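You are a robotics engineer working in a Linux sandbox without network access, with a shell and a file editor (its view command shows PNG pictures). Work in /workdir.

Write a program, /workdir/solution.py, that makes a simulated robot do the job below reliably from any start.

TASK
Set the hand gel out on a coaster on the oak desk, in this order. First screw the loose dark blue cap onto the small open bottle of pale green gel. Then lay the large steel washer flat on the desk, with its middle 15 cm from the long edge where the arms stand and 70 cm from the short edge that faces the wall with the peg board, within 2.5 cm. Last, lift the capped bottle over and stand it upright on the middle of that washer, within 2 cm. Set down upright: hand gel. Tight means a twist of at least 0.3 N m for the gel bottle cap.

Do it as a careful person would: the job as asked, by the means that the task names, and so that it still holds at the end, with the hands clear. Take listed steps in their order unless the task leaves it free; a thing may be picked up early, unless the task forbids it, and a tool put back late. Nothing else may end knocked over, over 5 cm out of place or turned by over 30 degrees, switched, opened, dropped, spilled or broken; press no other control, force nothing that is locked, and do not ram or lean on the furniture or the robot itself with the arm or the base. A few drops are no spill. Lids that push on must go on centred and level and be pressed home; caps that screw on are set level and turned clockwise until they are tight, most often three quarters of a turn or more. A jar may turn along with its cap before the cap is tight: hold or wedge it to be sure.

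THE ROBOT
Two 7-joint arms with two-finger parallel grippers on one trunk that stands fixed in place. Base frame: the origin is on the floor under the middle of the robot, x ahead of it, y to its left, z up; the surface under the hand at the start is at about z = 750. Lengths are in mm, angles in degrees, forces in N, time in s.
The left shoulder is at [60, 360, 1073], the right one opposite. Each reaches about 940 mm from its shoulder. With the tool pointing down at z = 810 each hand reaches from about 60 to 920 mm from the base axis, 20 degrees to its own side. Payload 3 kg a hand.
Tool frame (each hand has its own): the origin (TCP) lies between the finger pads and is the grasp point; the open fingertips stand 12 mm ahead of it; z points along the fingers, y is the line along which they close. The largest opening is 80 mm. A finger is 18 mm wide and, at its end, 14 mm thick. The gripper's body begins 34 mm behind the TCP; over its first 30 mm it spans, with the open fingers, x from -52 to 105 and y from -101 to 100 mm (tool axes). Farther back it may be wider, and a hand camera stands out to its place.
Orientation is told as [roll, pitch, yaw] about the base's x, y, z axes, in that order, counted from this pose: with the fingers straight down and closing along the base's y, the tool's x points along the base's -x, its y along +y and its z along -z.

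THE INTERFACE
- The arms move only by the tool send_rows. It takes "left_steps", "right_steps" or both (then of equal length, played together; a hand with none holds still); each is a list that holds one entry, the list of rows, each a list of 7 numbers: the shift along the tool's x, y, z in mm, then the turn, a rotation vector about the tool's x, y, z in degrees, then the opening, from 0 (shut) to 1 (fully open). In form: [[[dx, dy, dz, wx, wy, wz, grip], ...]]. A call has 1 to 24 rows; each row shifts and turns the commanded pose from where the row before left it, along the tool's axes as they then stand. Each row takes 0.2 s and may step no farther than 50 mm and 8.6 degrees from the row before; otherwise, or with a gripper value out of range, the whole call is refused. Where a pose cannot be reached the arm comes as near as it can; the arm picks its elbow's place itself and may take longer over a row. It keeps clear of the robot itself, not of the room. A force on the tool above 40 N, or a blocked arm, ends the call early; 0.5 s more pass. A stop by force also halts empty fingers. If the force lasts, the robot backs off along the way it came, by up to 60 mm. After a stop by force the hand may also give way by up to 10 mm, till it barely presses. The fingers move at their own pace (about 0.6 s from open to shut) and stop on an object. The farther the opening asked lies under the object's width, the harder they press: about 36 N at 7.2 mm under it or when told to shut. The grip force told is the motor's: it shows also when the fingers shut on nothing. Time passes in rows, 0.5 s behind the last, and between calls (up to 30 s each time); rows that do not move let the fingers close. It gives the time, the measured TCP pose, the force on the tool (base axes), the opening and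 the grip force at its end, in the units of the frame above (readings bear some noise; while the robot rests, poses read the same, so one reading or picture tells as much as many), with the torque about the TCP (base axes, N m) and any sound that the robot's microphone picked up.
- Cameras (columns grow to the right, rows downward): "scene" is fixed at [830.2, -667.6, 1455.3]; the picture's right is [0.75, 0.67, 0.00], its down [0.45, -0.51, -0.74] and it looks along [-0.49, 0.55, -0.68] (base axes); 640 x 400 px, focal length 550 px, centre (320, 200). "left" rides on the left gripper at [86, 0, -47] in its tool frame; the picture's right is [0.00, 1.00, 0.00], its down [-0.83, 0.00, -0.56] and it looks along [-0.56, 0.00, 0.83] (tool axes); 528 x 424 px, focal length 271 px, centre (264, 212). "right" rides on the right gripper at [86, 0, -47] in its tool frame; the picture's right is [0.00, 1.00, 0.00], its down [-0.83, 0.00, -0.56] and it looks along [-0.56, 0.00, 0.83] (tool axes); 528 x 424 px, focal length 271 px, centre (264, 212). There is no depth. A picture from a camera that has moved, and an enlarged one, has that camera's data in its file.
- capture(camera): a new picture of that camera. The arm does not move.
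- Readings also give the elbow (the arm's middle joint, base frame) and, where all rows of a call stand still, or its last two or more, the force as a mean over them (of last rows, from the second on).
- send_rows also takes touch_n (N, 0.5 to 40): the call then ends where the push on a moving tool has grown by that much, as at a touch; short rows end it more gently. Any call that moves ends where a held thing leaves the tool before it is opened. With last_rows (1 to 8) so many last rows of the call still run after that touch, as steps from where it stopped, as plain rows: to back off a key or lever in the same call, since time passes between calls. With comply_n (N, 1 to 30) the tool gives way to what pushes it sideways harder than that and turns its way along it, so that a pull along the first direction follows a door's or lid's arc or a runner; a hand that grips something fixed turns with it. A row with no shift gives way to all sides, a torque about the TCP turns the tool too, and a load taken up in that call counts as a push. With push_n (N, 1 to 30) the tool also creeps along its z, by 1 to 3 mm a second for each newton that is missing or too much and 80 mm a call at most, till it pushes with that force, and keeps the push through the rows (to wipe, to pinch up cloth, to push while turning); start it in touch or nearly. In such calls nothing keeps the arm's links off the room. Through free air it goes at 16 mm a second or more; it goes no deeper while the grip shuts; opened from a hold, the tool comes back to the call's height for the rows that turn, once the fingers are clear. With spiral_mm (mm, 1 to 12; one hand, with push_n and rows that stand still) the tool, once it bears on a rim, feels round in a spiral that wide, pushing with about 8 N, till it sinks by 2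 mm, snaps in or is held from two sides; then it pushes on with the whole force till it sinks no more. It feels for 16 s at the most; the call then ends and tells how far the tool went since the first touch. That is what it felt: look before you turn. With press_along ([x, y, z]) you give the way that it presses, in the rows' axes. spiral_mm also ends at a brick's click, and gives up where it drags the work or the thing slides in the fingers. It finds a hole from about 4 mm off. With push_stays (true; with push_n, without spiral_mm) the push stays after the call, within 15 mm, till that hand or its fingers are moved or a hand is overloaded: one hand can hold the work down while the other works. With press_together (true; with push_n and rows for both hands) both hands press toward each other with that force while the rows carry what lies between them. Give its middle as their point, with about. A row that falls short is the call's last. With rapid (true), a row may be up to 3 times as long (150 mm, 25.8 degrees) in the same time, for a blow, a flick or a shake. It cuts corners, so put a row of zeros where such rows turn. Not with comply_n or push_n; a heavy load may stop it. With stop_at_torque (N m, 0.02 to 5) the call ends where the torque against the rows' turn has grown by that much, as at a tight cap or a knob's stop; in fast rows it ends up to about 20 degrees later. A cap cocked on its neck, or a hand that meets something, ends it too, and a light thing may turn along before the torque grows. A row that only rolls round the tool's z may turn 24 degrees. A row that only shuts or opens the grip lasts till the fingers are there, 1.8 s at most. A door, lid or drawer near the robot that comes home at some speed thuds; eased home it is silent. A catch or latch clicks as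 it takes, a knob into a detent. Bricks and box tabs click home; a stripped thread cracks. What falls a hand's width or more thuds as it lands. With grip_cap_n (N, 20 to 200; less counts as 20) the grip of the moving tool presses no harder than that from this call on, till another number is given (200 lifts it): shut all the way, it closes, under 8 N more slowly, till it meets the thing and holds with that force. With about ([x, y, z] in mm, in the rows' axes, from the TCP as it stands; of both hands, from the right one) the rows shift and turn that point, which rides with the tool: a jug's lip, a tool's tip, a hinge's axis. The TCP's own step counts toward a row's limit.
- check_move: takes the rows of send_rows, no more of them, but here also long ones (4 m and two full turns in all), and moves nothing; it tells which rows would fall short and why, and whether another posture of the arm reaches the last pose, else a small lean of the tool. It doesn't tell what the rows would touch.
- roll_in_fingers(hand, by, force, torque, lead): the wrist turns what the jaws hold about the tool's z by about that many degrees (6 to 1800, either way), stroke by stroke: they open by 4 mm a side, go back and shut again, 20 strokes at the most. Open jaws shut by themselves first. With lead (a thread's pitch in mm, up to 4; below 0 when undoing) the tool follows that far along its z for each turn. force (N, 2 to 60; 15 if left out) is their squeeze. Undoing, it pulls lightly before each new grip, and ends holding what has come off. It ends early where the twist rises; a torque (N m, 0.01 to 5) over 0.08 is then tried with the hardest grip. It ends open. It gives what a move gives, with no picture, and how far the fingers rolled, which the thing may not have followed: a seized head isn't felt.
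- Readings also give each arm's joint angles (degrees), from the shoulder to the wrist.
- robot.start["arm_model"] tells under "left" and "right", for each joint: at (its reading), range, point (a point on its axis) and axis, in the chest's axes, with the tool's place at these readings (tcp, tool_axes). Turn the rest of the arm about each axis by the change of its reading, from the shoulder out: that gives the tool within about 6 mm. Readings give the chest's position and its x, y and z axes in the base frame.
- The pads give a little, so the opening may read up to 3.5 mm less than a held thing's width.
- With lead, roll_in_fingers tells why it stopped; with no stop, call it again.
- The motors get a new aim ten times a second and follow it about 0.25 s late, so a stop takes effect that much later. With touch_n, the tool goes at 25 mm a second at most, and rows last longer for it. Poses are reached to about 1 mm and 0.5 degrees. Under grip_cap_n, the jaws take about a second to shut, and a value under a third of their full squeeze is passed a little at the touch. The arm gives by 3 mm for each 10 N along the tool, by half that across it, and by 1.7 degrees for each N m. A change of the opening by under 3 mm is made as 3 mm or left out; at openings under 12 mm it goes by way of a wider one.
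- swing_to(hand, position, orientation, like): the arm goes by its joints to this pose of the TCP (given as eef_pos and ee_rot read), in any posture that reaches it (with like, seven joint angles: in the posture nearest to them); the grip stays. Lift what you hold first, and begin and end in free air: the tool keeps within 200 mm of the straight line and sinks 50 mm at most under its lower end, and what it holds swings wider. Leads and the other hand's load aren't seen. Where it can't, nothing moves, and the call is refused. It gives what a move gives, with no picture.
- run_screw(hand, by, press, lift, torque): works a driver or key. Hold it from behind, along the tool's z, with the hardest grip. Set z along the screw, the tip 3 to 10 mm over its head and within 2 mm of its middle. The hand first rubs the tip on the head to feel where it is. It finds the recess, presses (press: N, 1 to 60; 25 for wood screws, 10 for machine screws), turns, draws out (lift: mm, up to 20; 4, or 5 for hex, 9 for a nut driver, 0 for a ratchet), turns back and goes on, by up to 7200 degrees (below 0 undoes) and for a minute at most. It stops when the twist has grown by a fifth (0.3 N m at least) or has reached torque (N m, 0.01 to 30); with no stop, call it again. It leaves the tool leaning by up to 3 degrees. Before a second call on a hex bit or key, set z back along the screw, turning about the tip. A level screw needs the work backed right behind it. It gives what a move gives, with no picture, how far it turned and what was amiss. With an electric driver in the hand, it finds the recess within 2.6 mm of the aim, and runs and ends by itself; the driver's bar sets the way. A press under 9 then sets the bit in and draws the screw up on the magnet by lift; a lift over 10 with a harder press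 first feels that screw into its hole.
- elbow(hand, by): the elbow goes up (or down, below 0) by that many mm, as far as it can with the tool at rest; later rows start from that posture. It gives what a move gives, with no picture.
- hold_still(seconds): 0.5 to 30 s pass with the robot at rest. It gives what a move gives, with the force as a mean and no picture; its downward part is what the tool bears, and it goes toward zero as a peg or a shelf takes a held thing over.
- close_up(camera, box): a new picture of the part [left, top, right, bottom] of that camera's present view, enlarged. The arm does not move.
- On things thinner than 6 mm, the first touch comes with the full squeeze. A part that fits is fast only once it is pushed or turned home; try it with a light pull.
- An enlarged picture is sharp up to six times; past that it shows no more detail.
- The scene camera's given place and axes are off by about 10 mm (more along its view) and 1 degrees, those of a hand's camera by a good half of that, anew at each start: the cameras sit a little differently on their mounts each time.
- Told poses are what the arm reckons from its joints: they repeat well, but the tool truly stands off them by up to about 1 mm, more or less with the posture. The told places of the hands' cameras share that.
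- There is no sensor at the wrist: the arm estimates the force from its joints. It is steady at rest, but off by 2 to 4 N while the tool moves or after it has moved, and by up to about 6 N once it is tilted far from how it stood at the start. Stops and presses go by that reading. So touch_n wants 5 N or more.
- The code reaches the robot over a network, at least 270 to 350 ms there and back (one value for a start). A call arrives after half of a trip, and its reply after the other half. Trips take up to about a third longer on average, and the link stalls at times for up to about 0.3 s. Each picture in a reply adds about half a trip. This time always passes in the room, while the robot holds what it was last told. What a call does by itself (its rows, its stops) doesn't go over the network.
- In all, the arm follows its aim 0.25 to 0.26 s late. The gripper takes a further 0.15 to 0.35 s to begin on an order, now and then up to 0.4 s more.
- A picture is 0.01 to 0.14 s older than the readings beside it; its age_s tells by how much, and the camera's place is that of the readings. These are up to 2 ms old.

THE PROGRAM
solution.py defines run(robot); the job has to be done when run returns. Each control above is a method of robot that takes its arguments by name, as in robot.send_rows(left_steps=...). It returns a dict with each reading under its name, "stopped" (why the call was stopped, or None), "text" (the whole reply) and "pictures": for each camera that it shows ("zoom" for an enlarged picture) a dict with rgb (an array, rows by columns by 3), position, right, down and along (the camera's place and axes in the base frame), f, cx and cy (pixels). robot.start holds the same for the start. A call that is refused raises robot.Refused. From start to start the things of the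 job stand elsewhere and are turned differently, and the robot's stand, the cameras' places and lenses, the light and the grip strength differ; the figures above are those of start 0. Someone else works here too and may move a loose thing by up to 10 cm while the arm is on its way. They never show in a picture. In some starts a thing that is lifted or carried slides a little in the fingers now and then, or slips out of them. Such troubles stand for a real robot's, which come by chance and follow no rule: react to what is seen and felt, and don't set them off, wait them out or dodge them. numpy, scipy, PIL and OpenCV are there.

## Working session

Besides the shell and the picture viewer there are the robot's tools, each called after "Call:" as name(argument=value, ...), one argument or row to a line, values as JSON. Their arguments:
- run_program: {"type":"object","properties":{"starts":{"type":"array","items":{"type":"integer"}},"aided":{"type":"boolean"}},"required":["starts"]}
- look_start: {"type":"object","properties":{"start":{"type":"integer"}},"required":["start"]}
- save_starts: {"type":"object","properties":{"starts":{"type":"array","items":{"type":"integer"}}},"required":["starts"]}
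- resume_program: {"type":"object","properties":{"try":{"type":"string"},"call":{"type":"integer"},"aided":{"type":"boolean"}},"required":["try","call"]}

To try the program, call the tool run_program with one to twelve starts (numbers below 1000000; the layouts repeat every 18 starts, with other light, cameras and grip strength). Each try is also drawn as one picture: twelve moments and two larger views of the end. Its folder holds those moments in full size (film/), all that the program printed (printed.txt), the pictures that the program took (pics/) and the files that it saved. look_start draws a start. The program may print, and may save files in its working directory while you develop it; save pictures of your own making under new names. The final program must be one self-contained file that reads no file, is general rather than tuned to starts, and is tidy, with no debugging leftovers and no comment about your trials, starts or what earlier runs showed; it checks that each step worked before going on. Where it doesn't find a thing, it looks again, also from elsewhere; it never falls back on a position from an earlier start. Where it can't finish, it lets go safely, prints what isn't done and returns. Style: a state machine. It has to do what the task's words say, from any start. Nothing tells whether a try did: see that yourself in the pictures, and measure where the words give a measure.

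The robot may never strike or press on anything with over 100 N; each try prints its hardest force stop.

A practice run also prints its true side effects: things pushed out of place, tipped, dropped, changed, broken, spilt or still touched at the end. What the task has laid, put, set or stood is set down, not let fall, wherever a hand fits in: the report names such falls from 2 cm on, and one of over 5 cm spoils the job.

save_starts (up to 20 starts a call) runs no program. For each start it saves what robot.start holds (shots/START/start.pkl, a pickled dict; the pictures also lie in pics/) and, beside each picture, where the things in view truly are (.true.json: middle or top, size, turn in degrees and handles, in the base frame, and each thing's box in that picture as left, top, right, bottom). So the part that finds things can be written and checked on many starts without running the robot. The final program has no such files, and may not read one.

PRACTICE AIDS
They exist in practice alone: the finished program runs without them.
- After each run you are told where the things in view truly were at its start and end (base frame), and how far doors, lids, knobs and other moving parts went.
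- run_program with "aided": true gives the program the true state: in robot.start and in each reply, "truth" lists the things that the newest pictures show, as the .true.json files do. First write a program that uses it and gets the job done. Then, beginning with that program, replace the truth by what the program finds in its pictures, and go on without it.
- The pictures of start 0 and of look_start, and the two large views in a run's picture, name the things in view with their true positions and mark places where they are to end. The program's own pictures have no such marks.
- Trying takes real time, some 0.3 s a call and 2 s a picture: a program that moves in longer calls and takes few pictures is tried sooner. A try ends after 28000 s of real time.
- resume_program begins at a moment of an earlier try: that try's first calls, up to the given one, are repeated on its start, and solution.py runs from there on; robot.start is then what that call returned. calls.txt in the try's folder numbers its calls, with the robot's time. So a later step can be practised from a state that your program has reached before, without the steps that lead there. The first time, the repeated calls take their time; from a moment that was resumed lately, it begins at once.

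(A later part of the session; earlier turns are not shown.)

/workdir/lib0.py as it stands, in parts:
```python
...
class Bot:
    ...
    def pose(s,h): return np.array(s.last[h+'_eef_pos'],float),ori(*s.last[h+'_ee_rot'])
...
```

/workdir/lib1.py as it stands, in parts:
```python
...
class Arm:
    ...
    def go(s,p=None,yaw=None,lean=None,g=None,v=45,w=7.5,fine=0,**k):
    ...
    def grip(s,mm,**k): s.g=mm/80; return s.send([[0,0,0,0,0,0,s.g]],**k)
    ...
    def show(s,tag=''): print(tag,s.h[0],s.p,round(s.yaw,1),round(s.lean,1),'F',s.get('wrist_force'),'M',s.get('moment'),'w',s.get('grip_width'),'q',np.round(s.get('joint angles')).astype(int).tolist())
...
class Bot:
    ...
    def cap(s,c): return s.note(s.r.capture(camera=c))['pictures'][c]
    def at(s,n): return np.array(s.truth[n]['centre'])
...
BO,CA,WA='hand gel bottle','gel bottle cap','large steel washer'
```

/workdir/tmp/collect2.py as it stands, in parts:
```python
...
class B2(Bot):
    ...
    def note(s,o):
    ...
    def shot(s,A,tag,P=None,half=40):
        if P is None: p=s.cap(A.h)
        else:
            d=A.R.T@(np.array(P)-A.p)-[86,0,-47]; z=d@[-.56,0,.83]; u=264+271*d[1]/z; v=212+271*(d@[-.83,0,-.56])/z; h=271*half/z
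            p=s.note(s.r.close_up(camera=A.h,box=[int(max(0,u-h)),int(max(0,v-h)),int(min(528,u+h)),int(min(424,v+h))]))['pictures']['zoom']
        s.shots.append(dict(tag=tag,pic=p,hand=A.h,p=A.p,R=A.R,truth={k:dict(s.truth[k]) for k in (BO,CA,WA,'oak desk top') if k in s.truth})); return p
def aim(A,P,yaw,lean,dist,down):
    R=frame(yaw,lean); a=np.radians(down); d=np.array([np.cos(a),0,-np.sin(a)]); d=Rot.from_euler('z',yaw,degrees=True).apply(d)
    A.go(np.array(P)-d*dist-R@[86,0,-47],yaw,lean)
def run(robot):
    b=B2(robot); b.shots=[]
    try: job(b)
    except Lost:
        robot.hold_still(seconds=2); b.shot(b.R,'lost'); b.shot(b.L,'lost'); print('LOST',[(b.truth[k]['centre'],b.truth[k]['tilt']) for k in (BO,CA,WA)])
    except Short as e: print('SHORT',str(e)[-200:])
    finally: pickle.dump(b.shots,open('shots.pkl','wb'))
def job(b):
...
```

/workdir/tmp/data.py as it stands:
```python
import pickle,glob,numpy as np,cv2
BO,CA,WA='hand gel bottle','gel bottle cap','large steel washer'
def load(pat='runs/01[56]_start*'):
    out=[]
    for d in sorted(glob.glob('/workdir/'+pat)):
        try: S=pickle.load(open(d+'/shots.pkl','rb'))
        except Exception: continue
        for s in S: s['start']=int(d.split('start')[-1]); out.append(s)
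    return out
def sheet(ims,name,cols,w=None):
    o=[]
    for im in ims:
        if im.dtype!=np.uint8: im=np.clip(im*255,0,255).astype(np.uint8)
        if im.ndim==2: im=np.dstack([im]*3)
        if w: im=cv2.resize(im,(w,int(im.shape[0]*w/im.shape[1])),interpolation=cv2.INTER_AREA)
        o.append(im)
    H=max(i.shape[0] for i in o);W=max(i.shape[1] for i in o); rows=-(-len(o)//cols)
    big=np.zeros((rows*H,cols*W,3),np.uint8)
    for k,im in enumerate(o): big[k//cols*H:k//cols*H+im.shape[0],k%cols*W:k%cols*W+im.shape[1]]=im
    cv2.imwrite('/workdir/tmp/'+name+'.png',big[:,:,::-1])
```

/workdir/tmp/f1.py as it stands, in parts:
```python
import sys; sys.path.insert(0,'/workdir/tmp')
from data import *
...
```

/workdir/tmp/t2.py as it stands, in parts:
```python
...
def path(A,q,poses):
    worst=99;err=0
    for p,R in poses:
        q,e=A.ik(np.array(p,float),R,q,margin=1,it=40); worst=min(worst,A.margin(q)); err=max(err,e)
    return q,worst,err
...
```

Call:
resume_program(
  try="016_start6",
  call=50,
  aided=true,
)

```text
start 6: the program crashed; ended at 117 s after 21 calls; force stops 0; side effects: gel bottle/cap tipped; picture: runs/020_start6/film.png
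truly, at the start (base frame, mm): hand gel bottle middle [456.0, -223.0, 794.0], turned 131.0 degrees; large steel washer middle [707.0, 46.0, 752.0], turned -25.0 degrees; oak desk top top [475.0, 200.0, 750.0], turned -90.0 degrees; blue press top middle [500.0, -100.0, 774.0], turned to 0.0 degrees (shut 0.0, open 20.0); gel bottle cap middle [500.0, -100.0, 760.0], turned -90.0 degrees; rechargeable battery middle [637.0, 429.0, 778.0], turned 95.0 degrees; rechargeable battery middle [673.0, 429.0, 778.0], turned -16.0 degrees; rechargeable battery middle [637.0, 465.0, 778.0], turned 58.0 degrees; rechargeable battery middle [673.0, 465.0, 778.0], turned -53.0 degrees
truly, at the end (base frame, mm): hand gel bottle middle [619.0, -160.0, 794.0], turned 180.0 degrees; large steel washer middle [707.0, 46.0, 752.0], turned -25.0 degrees; oak desk top top [475.0, 200.0, 750.0], turned -90.0 degrees; gel bottle cap middle [554.0, -302.0, 762.0], turned -88.0 degrees; blue press top middle [568.0, -301.0, 762.0], turned to -0.0 degrees (shut 0.0, open 20.0); video adapter middle [752.0, -436.0, 759.0], turned 0.0 degrees; monitor lead plug middle [752.0, -491.0, 758.0], turned 0.0 degrees; audio lead middle [846.0, -303.0, 759.0]; power lead middle [832.0, -406.0, 754.0]; small usb plug middle [828.0, -183.0, 753.0], turned -58.0 degrees; parts scale middle [530.0, -605.0, 759.0], turned -90.0 degrees; adapter lead middle [867.0, -320.0, 769.0]; usb lead middle [842.0, -416.0, 752.0]; rechargeable battery middle [637.0, 465.0, 778.0], turned 58.0 degrees; rechargeable battery middle [637.0, 501.0, 778.0], turned 21.0 degrees; microphone plug middle [837.0, -575.0, 754.0], turned 99.0 degrees
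truly, parts that move: blue press top turns from 0 (shut) to 20 (open) degrees: 0 at the start, 0 to 0 on the way, -0 at the end; front thumb screw turns from 0 (shut) to 720 (open) degrees: 0 at the start, 0 to 0 on the way, 0 at the end
0, 50.0], 'yaw': -16.0, 'tilt': 0, 'foot_top_z': [753.0, 803.0]}, {'name': 'adapter lead', 'centre': [867.0, -320.0, 769.0], 'corners': [[994.0, -252.0, 778.0], [994.0, -252.0, 778.0], [758.0, -404.0, 760.0], [758.0, -412.0, 759.0]], 'top_z': 790.0}]}
right hand would fall short: row 2, 3 (row 2: the arm is stretched; short by 570.0 mm and 0.0 degrees; no clear posture reaches the last pose from here)
put r [ 559.8 -300.7  770.9] -0.1 -58.3 F [0.4, 0.5, 1.5] M [-0.3, 0.37, -0.02] w 22.4 q [-11, 59, 21, 80, -9, 102, 13]
lying [ 556.9923761  -301.78625885  762.        ] [1.   0.07 0.  ]
 r [ 557.3 -302.1  826.3] 183.9 -54.9 F [-0.7, -0.2, -1.1] M [-0.2, -0.48, -0.13] w 49.5 q [-81, 67, 68, 146, -164, 48, -77]
Traceback (most recent call last):
  File "solution.py", line 23, in run
    pick(h2,-55,C); put(0,26,769); pics('upside')
    ~~~~^^^^^^^^^^
  File "solution.py", line 19, in pick
    T.go([C[0],C[1],890],yaw,lean,g=50); P=np.array([C[0],C[1],766.5]); T.go(P+[0,0,30]); T.go(P,v=8,fine=1); T.grip(0); T.show('pick'); T.go(P+[0,0,60],v=15)
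                                                                        ~~~~^^^^^^^^^^^^
  File "/workdir/lib1.py", line 38, in go
    if o['stopped'] or np.linalg.norm(s.p-p)>6: s.show(); raise Short(o['text'])
                                                          ^^^^^^^^^^^^^^^^^^^^^^
lib1.Short: time_s: 116.5
left_eef_pos: [399.1, 479.6, 1098.7]
left_ee_rot: [0.3, 0.1, 0.1]
left_wrist_force: [-0.7, -1.2, 1.7]
left_moment: [0.1, -0.04, -0.12]
left_grip_width: 80.1
left_grasp_force: 0.0
left_joint angles: [-6.8, -35.8, -11.1, 147.9, -7.3, 67.6, -12.9]
left_elbow: [-60.1, 362.1, 1377.0]
right_eef_pos: [557.3, -302.1, 826.3]
right_ee_rot: [-0.5, 54.9, -176.5]
right_wrist_force: [-0.7, -0.2, -1.1]
right_moment: [-0.2, -0.48, -0.13]
right_grip_width: 49.5
right_grasp_force: 0.1
right_joint angles: [-81.0, 66.8, 67.6, 146.5, -164.1, 48.1, -76.6]
right_elbow: [183.0, -647.0, 1169.1]
right hand out of reach, approached as far as the arm can: row 3 (row 3: joint 5 at its end (1 is at the shoulder); short by 31.0 mm and 0.0 degrees)
right joints allow a turn about the tool's z of: [210.0, -140.0]
chest position: [-0.2, -0.5, 1073.0]
chest axes: [[1.0, -0.0001, 0.0], [0.0001, 1.0, 0.0003], [0.0, -0.0003, 1.0]]
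```

```bash
cd /workdir; head -c 900 runs/020_start6/printed.txt | cut -c1-500; cat > solution.py <<'E'
import sys
sys.path.insert(0,'/workdir'); sys.path.insert(0,'/workdir/tmp')
from collect2 import *
def run(robot):
    b=B2(robot); b.shots=[]; b.note=lambda o: Bot.note(b,o); T=b.R; T.g=0
    try:
        def state():
            b.cap('right'); C=b.at(CA); a=b.at('blue press top')-C; a/=np.linalg.norm(a); return C+3*a,a
        def pics(tag):
            C,a=state(); print(tag,C.round(1),a.round(2)); h=math.degrees(math.atan2(a[1],a[0])) if abs(a[2])<.5 else 0; h=(h+100)%180-100
            for yaw,lean,d,dn in [(h,-20,190,90),(h,0,200,50),(h+90,0,200,55),(h+180,0,200,50)]:
                aim(T,C,min(yaw,205),lean,d,dn); b.shot(T,tag,C,35); b.shots[-1]['cap']=(C,a)
        def put(yaw,lean,z):
            T.go([520,-330,800],yaw,lean); T.go([520,-330,z+8],v=15); T.go([520,-330,z-10],v=1.5,touch_n=5); T.show('put'); T.grip(27); T.grip(45); T.go(T.p+[0,0,120])
        def pick(yaw,lean,C,z=764.5):
            T.go([C[0],C[1],890],yaw,lean,g=50); P=np.array([C[0],C[1],z]); T.go(P+[0,0,30]); T.go(P,v=8,fine=1); T.grip(0); T.show('pick'); T.go(P+[0,0,35],v=15)
        T.go(T.p+[0,0,30]); T.go([520,-330,800]); put(0,-58,768); pics('lying')
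        C,a=state(); h=math.degrees(math.atan2(a[1],a[0]))
        pick((h+100)%360-100,12,C); put(0,-58,767); pics('upside')
        C,a=state(); pick(0,12,C,766); put(-60,-58,767); pics('lying')
        C,a=state(); h=(math.degrees(math.atan2(a[1],a[0]))+180+100)%360-100; pick(h,12,C); put(0,-58,767); pics('upright')
    except Short as e: print(str(e)[-420:-180])
    finally: pickle.dump(b.shots,open('shots.pkl','wb'))
E
```

```text
{'stopped': None, 'text': 'every row is in reach', 'every row is in reach': '', 'truth': [{'name': 'hand gel bottle', 'centre': [619.0, -160.0, 794.0], 'size': [38.0, 25.0, 89.0], 'yaw': 180.0, 'tilt': 0, 'foot_top_z': [750.0, 839.0]}, {'name': 'large steel washer', 'centre': [707.0, 46.0, 752.0], 'size': [67.0, 67.0, 4.0], 'yaw': -25.0, 'tilt': 0, 'foot_top_z': [750.0, 754.0]}, {'name': 'oak desk top', 'top': [475.0, 200.0, 750.0], 'size': [1400.0, 230.0], 'yaw': -90.0}, {'name': 'gel bottle ca
```

Call:
resume_program(
  try="016_start6",
  call=50,
  aided=true,
)

```text
start 6: the program ran to its end; ended at 231 s after 86 calls; force stops 0; side effects: none; picture: runs/021_start6/film.png
truly, at the start (base frame, mm): hand gel bottle middle [456.0, -223.0, 794.0], turned 131.0 degrees; large steel washer middle [707.0, 46.0, 752.0], turned -25.0 degrees; oak desk top top [475.0, 200.0, 750.0], turned -90.0 degrees; blue press top middle [500.0, -100.0, 774.0], turned to 0.0 degrees (shut 0.0, open 20.0); gel bottle cap middle [500.0, -100.0, 760.0], turned -90.0 degrees; rechargeable battery middle [637.0, 429.0, 778.0], turned 95.0 degrees; rechargeable battery middle [673.0, 429.0, 778.0], turned -16.0 degrees; rechargeable battery middle [637.0, 465.0, 778.0], turned 58.0 degrees; rechargeable battery middle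 [673.0, 465.0, 778.0], turned -53.0 degrees
truly, at the end (base frame, mm): hand gel bottle middle [619.0, -160.0, 794.0], turned 180.0 degrees; large steel washer middle [707.0, 46.0, 752.0], turned -25.0 degrees; oak desk top top [475.0, 200.0, 750.0], turned -90.0 degrees; blue press top middle [527.0, -331.0, 774.0], turned to 0.0 degrees (shut 0.0, open 20.0); gel bottle cap middle [527.0, -331.0, 760.0], turned -66.0 degrees; video adapter middle [752.0, -436.0, 759.0], turned 0.0 degrees; monitor lead plug middle [752.0, -491.0, 758.0], turned 0.0 degrees; power lead middle [832.0, -406.0, 754.0]; parts scale middle [530.0, -605.0, 759.0], turned -90.0 degrees; audio lead middle [846.0, -303.0, 759.0]; usb lead middle [842.0, -416.0, 752.0]; adapter lead middle [867.0, -320.0, 769.0]; small usb plug middle [828.0, -183.0, 753.0], turned -58.0 degrees; rechargeable battery middle [637.0, 465.0, 778.0], turned 58.0 degrees; rechargeable battery middle [637.0, 501.0, 778.0], turned 21.0 degrees; rechargeable battery middle [637.0, 429.0, 778.0], turned 95.0 degrees
truly, parts that move: blue press top turns from 0 (shut) to 20 (open) degrees: 0 at the start, 0 to 0 on the way, 0 at the end
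put r [ 520.4 -329.9  770.3] 0.0 -57.9 F [2.0, 1.9, -2.6] M [-0.21, 0.62, -0.04] w 22.4 q [-16, 53, 22, 93, -11, 95, 12]
lying [ 517. -331.  762.] [1. 0. 0.]
pick r [ 517.  -329.9  764.4] -0.3 12.2 F [-1.2, -0.1, -1.5] M [0.09, -0.27, -0.16] w 22.3 q [4, 26, -7, 147, -37, -6, 36]
put r [ 520.4 -329.6  770.5] 0.0 -58.0 F [2.7, 1.0, -3.8] M [-0.27, 0.64, -0.1] w 22.3 q [-16, 53, 22, 93, -11, 96, 12]
upside [ 525. -330.  763.] [ 0.  0. -1.]
pick r [ 525.9 -330.   765.7] -0.0 12.1 F [-0.2, 1.2, -1.6] M [-0.15, -0.14, 0.09] w 22.8 q [2, 26, -5, 145, -36, -4, 34]
put r [ 519.4 -329.5  770.1] -60.0 -57.8 F [1.1, 2.8, 1.3] M [-0.19, -0.06, 0.02] w 22.8 q [-37, 44, 27, 116, 24, 68, 31]
lying [ 521.7 -334.3  762. ] [-0.45  0.89  0.  ]
pick r [ 522.1 -334.1  764.6] -63.6 11.9 F [1.2, -0.3, -1.8] M [-0.15, 0.05, -0.15] w 22.4 q [-6, 25, 6, 140, -55, 16, 115]
put r [ 520.2 -330.1  770.1] -0.1 -57.7 F [1.6, 2.7, -3.0] M [-0.26, 0.58, 0.15] w 22.4 q [-28, 58, 36, 93, -21, 98, 20]
upright [ 527. -331.  763.] [0. 0. 1.]
```

```bash
cd /workdir
python3 - <<'E'
import sys; sys.path.insert(0,'tmp')
from data import *
D=load('runs/021_start6')
sheet([s['pic']['rgb'][62:362,114:414] for s in D],'m',8,w=240)
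E
```

```text
(no output)
```

View /workdir/tmp/m.png

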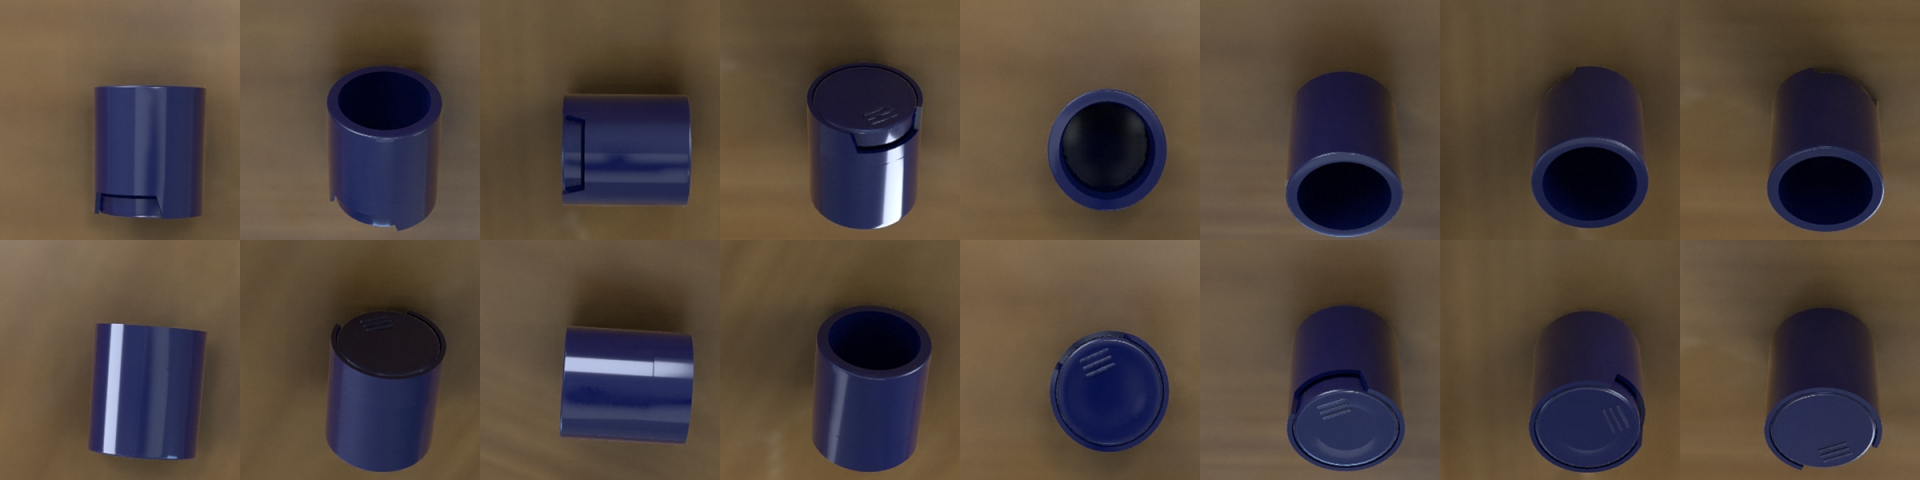

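```bash
cd /workdir; mkdir -p src; cat > src/a_head.py <<'E'
"""Screw the cap onto the hand gel, lay the washer out as a coaster and stand the bottle on it.

Lengths are in mm and angles in degrees, in the robot's base frame unless said otherwise.
"""
import math
from dataclasses import dataclass

import cv2
import numpy as np
from scipy.ndimage import gaussian_filter, map_coordinates
from scipy.optimize import least_squares
from scipy.spatial.transform import Rotation

# The desk and the things on it.
DESK_Z = 750.0
CAP_RADIUS, CAP_HEIGHT = 11.5, 26.0
BOTTLE_LONG, BOTTLE_SHORT, BOTTLE_HEIGHT = 38.0, 25.0, 89.0
GEL_HEIGHT = 55.0
CAP_SEAT = 77.0                 # from the bottle's foot to the lower rim of its tight cap
WASHER_RADIUS, HOLE_RADIUS, WASHER_HEIGHT = 33.5, 15.5, 4.0

# The job.
FROM_NEAR_EDGE, FROM_PEG_BOARD_EDGE = 150.0, 700.0
UP = np.array([0.0, 0.0, 1.0])


def norm(v):
    return float(np.linalg.norm(v))


def heading(yaw):
    return np.array([math.cos(math.radians(yaw)), math.sin(math.radians(yaw))])


def bearing(v):
    return math.degrees(math.atan2(v[1], v[0]))


def wrap(angle, period=360.0):
    return (angle + period / 2) % period - period / 2


def at(xy, z):
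    return np.array([xy[0], xy[1], z], float)
E
cat > src/b_vision.py <<'E'


# ---------------------------------------------------------------- pictures

ANGLES = np.linspace(0, 2 * np.pi, 48, endpoint=False)
CIRCLE = np.c_[np.cos(ANGLES), np.sin(ANGLES)]


class View:
    """A hand camera's picture, with its colours told relative to the oak of the desk.

    blue: 0 on wood, about 0.45 on grey, more on the cap. green: 0 on wood and on grey,
    about 0.3 on the gel. light: log brightness. mount corrects the camera's told pose.
    """

    def __init__(self, picture, mount):
        self.told_position = np.array(picture["position"], float)
        self.told_axes = np.linalg.qr(np.array([picture[k] for k in ("right", "down", "along")]).T)[0]
        self.told_axes *= np.sign([self.told_axes[:, i] @ picture[k]
                                   for i, k in enumerate(("right", "down", "along"))])
        self.f = picture["f"]
        self.centre = np.array([picture["cx"], picture["cy"]]) - 0.5
        self.remount(mount)
        log = np.log(cv2.GaussianBlur(picture["rgb"].astype(np.float32), (0, 0), 1.0) + 4)
        red, blue, light = log[..., 0] - log[..., 1], log[..., 2] - log[..., 1], log[..., 1]
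        wood = (red > 0.1) & (red < 0.5) & (blue < -0.22) & (blue > -0.75)
        if not wood.any():
            wood[:] = True
        self.blue = blue - np.median(blue[wood])
        self.green = np.median(red[wood]) - red - 0.6 * self.blue
        self.light = light - np.median(light[wood])

    def remount(self, mount):
        self.position = self.told_position + self.told_axes @ mount[:3]
        self.axes = self.told_axes @ Rotation.from_rotvec(mount[3:], degrees=True).as_matrix()

    def pixel(self, points):
        d = (np.asarray(points, float) - self.position) @ self.axes
        return self.centre + self.f * d[..., :2] / np.maximum(d[..., 2:], 1.0)

    def point(self, pixel, z):
        """Where the ray through a pixel meets the height z."""
        ray = self.axes @ np.append((np.asarray(pixel) - self.centre) / self.f, 1.0)
        return self.position + ray * (z - self.position[2]) / min(ray[2], -1e-3)

    def scale(self, point):
        """Pixels per mm at a point."""
        return self.f / max((point - self.position) @ self.axes[:, 2], 1.0)

    def sample(self, image, points):
        """The image's values at points of the room; nan outside the picture."""
        uv = self.pixel(points)
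        return map_coordinates(image, [uv[..., 1], uv[..., 0]], order=1, cval=np.nan)

    def outline(self, mask, near, size):
        """Extent in every direction of the patch of that size (mm) that lies nearest to a point."""
        scale = self.scale(near)
        brush = cv2.getStructuringElement(cv2.MORPH_ELLIPSE, (2 * round(0.6 * scale) + 1,) * 2)
        mask = cv2.morphologyEx(mask.astype(np.uint8), cv2.MORPH_OPEN, brush)
        mask = cv2.morphologyEx(mask, cv2.MORPH_CLOSE, brush, iterations=2)
        patches = [c[:, 0].astype(float) for c in cv2.findContours(mask, cv2.RETR_EXTERNAL, cv2.CHAIN_APPROX_NONE)[0]
                   if 0.4 * size < math.sqrt(cv2.contourArea(c)) / scale < 1.6 * size]
        if not patches:
            return None
        patch = min(patches, key=lambda c: norm(c.mean(0) - self.pixel(near)))
        return (patch @ CIRCLE.T).max(0) + 0.5

    def misfit(self, outline, points):
        """How far (mm) the outline of a convex body's points lies outside a seen outline."""
        return ((self.pixel(points) @ CIRCLE.T).max(0) - outline) / self.scale(points.mean(0))


def disc(centre, radius, axis=UP):
    a = np.cross(axis, [0.36, 0.48, 0.8] if abs(axis[2]) < 0.7 else [1.0, 0.0, 0.0])
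    a /= norm(a)
    return centre + radius * CIRCLE @ np.array([a, np.cross(axis, a)])


def cylinder(centre, radius, height, axis=UP):
    return np.vstack([disc(centre + side * height / 2 * axis, radius, axis) for side in (-1, 1)])


def cap_shape(centre, axis=UP):
    return cylinder(centre, CAP_RADIUS, CAP_HEIGHT, axis)


def washer_shape(xy):
    return cylinder(at(xy, DESK_Z + WASHER_HEIGHT / 2), WASHER_RADIUS, WASHER_HEIGHT)


def gel_shape(xy, yaw, foot=DESK_Z):
    """The gel in the upright bottle; yaw is that of its long axis."""
    oval = np.sign(CIRCLE) * np.abs(CIRCLE) ** 0.85 * [BOTTLE_LONG / 2 - 0.7, BOTTLE_SHORT / 2 - 0.3]
    oval = xy + oval @ np.array([heading(yaw), heading(yaw + 90)])
    return np.vstack([np.c_[oval, np.full(len(oval), foot + z)] for z in (4.0, GEL_HEIGHT)])


def fit(misfit, guess):
    """Robust least squares; gives the parameters and the mean misfit."""
    result = least_squares(misfit, guess, loss="soft_l1", f_scale=0.3, diff_step=1e-5, max_nfev=40)
    return result.x, float(np.abs(result.fun).mean())


def surroundings(view, image, near, radius):
    values = view.sample(image, disc(at(near, DESK_Z), radius))
    return float(np.nanmedian(values)) if np.isfinite(values).any() else 0.0


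def cap_outline(view, near):
    floor = max(0.0, float(np.median(view.blue)))
    return view.outline(view.blue > floor + 0.27, near, 24.0)


def calibrate(sightings, guess):
    """The camera's mount error and the cap's place, from outlines of the standing cap."""
    def misfit(p):
        shape = cylinder(at(p[6:8], DESK_Z + CAP_HEIGHT / 2), CAP_RADIUS + p[8], CAP_HEIGHT + 2 * p[8])
        for view, _ in sightings:
            view.remount(p[:6])
        prior = np.r_[p[:3] / 20, p[3:6] / 1.5, p[8] * 10]
        return np.concatenate([view.misfit(outline, shape) for view, outline in sightings] + [prior])

    result = least_squares(misfit, np.r_[np.zeros(6), guess[:2], 0.0], loss="soft_l1", f_scale=0.5, max_nfev=80)
    errors = np.abs(result.fun[:-7]).reshape(len(sightings), -1).mean(1)
    return result.x[:6], result.x[6:8], errors
E
cat > tmp/v.py <<'E'
import sys; sys.path.insert(0,'/workdir/tmp')
from data import *
exec(open('/workdir/src/a_head.py').read()+open('/workdir/src/b_vision.py').read())
def draw(pic,v,pts,outline=None):
    im=pic['rgb'].copy()
    if pts is not None: cv2.polylines(im,[cv2.convexHull((v.pixel(pts)*8).astype(np.int32))],True,(255,255,0),1,cv2.LINE_AA,3)
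    return im
def mounts(D):
    M={}
    for st in sorted({s['start'] for s in D}):
        S=[s for s in D if s['start']==st and s['tag']=='calib']
        if not S: continue
        C=at(S[0]['truth'][CA]['centre'],763); sg=[]
        for s in S:
            v=View(s['pic'],np.zeros(6)); sg.append((v,cap_outline(v,C)))
        M[st]=calibrate(sg,C+5)+(sg,S,C)
    return M
E
cat > tmp/v1.py <<'E'
from v import *
import time
D=load('runs/016*'); t=time.time(); M=mounts(D); print(time.time()-t); ims=[]
for st,(m,c,e,sg,S,C) in M.items():
    out=[]
    for s in D:
        if s['start']!=st: continue
        v=View(s['pic'],m)
        if s['tag']=='capz':
            o=cap_outline(v,C); p,er=fit(lambda p:v.misfit(o,cap_shape(at(p,763))),C[:2]); out.append(f"cap{(p-C[:2]).round(1)} {er:.2f}"); ims.append(draw(s['pic'],v,cap_shape(at(p,763)))[40:400,84:444])
        if s['tag']=='topz':
            B=s['truth'][BO]; o=v.outline(v.green>0.12,at(B['centre'],800),26)
            p,er=min((fit(lambda p:v.misfit(o,gel_shape(p[:2],p[2])),np.r_[B['centre'][:2],y]) for y in (10,70,130)),key=lambda r:r[1])
            out.append(f"B{(p[:2]-B['centre'][:2]).round(1)} {wrap(p[2]-B['yaw'],180):.0f} {er:.2f}")
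            if len(out)==1: ims.append(draw(s['pic'],v,gel_shape(p[:2],p[2]))[40:400,84:444])
    print(st,m.round(1),(c-C[:2]).round(1),e.round(2),*out)
sheet(ims,'m',8,w=240)
E
cd tmp; python3 v1.py
```

```text
1.8534495830535889
6 [ 0.3 -6.1 -1.5  0.2 -1.4 -0.1] [ 0.6 -0.7] [0.29 0.4  0.21 0.44] B[ 0.8 -0.1] 3 0.55 B[ 0.1 -1. ] 0 1.54 B[1.3 0.3] -8 1.12 cap[0.9 0.5] 0.28
7 [ 1.2  1.5 -1.1  0.  -0.5 -0.6] [ 0.8 -0.2] [0.45 0.45 0.24 0.48] B[0.5 0.8] 7 0.37 B[0.4 0.2] -0 0.30 B[-0.6  0.2] -2 0.58 cap[0.7 0. ] 0.29
8 [ 1.3  1.1 -0.4 -0.2 -1.3  0.1] [ 0.5 -0.4] [0.29 0.39 0.24 0.44] B[-0.6  0.4] 0 1.00 B[-0.8  0.5] -7 1.51 B[0.4 0.4] 1 1.43 cap[0.4 0.2] 0.35
9 [ 1.7 -2.5 -6.4  0.2 -0.3 -0.6] [0.5 0.1] [0.29 0.39 0.25 0.42] B[-0.3 -0.1] -3 0.57 B[0.9 0.2] -1 0.55 B[0.4 0.1] -4 0.54 cap[0.5 0.3] 0.15
10 [ -1.1  -1.7 -11.6   0.4   0.   -0. ] [-0.   0.2] [0.32 0.37 0.25 0.44] B[-0.7  0.3] 3 0.60 B[0.2 0.5] -0 1.32 B[ 0.3 -0.1] -5 0.75 cap[0.1 0.5] 0.31Traceback (most recent call last):
  File "/workdir/tmp/v1.py", line 13, in <module>
    p,er=min((fit(lambda p:v.misfit(o,gel_shape(p[:2],p[2])),np.r_[B['centre'][:2],y]) for y in (10,70,130)),key=lambda r:r[1])
         ~~~^^^^^^^^^^^^^^^^^^^^^^^^^^^^^^^^^^^^^^^^^^^^^^^^^^^^^^^^^^^^^^^^^^^^^^^^^^^^^^^^^^^^^^^^^^^^^^^^^^^^^^^^^^^^^^^^^^^
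  File "/workdir/tmp/v1.py", line 13, in <genexpr>
    p,er=min((fit(lambda p:v.misfit(o,gel_shape(p[:2],p[2])),np.r_[B['centre'][:2],y]) for y in (10,70,130)),key=lambda r:r[1])
              ~~~^^^^^^^^^^^^^^^^^^^^^^^^^^^^^^^^^^^^^^^^^^^^^^^^^^^^^^^^^^^^^^^^^^^^^
  File "<string>", line 144, in fit
    return func(*args, **kwargs)
    vector_fun = VectorFunction(
        fun_wrapped,
    ...<6 lines>...
        workers=workers
    )
    self._update_fun()
    ~~~~~~~~~~~~~~~~^^
    self.f = self.fun_wrapped(xp_copy(self.x))
             ~~~~~~~~~~~~~~~~^^^^^^^^^^^^^^^^^
    return np.atleast_1d(self.fun(x))
                         ~~~~~~~~^^^
    return self.f(x, *self.args, **self.kwargs)
           ~~~~~~^^^^^^^^^^^^^^^^^^^^^^^^^^^^^^
  File "/workdir/tmp/v1.py", line 13, in <lambda>
    p,er=min((fit(lambda p:v.misfit(o,gel_shape(p[:2],p[2])),np.r_[B['centre'][:2],y]) for y in (10,70,130)),key=lambda r:r[1])
                           ~~~~~~~~^^^^^^^^^^^^^^^^^^^^^^^^^
  File "<string>", line 114, in misfit
TypeError: unsupported operand type(s) for -: 'float' and 'NoneType'
```

View /workdir/tmp/m.png

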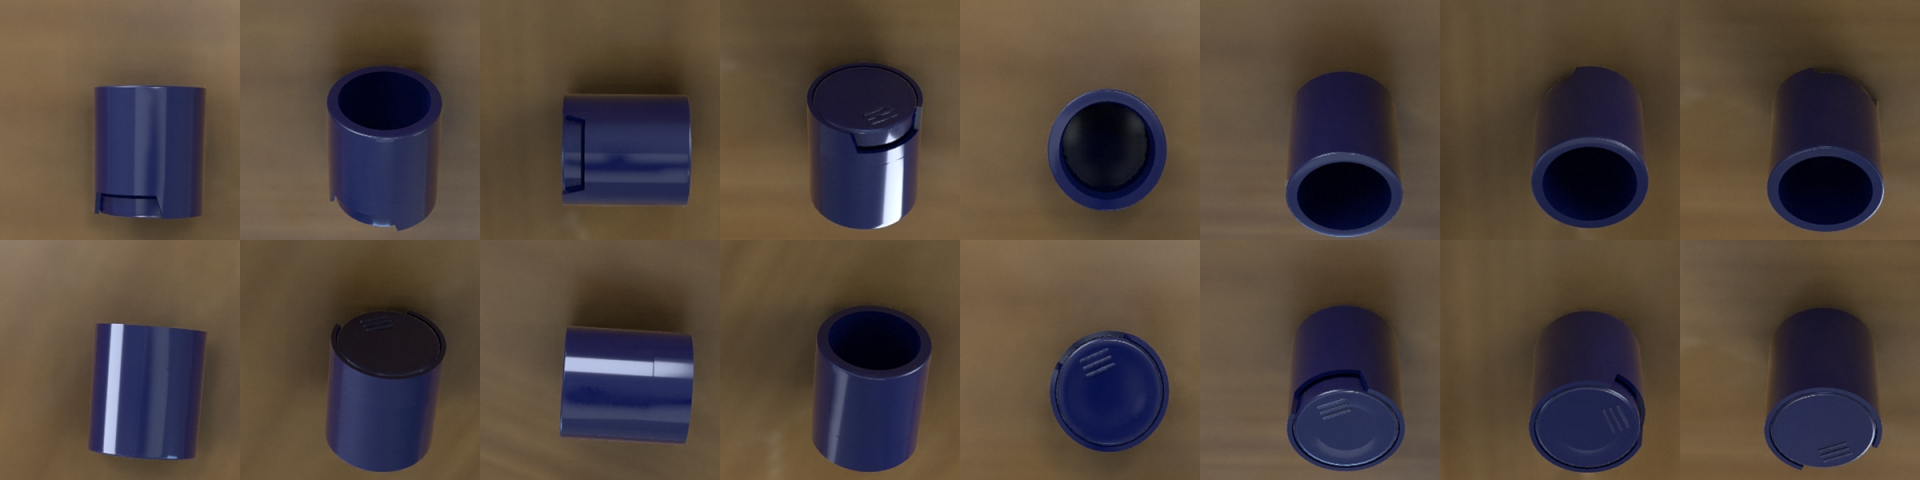

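```bash
cd /workdir/tmp; cat > v2.py <<'E'
from v import *
D=load('runs/016*'); M=mounts(D); ims=[]
g=np.arange(-28,28,.25); X,Y=np.meshgrid(g,g,indexing='ij')
n={}
for s in D:
    if s['tag'] in('topz',) and s['start'] in (6,8,10,11):
        n[s['start']]=n.get(s['start'],0)+1
        if n[s['start']]==1: continue
        v=View(s['pic'],M[s['start']][0]); B=s['truth'][BO]
        P=np.dstack([X+B['centre'][0],Y+B['centre'][1],X*0+816])
        rgb=np.dstack([v.sample(s['pic']['rgb'][...,k].astype(float),P) for k in range(3)])/255
        b,gr,l=[v.sample(x,P) for x in (v.blue,v.green,v.light)]
        E=sum(np.hypot(*np.gradient(x))**2*w for x,w in ((b,4),(gr,4),(l,1)))**.5
        ims.append([rgb,np.clip(gr/.3,0,1),np.clip((b+.1)/.6,0,1),np.clip(E/.12,0,1)])
sheet([np.nan_to_num(i[k]) for k in range(4) for i in ims],'m',8)
E
python3 v2.py
```

```text
(no output)
```

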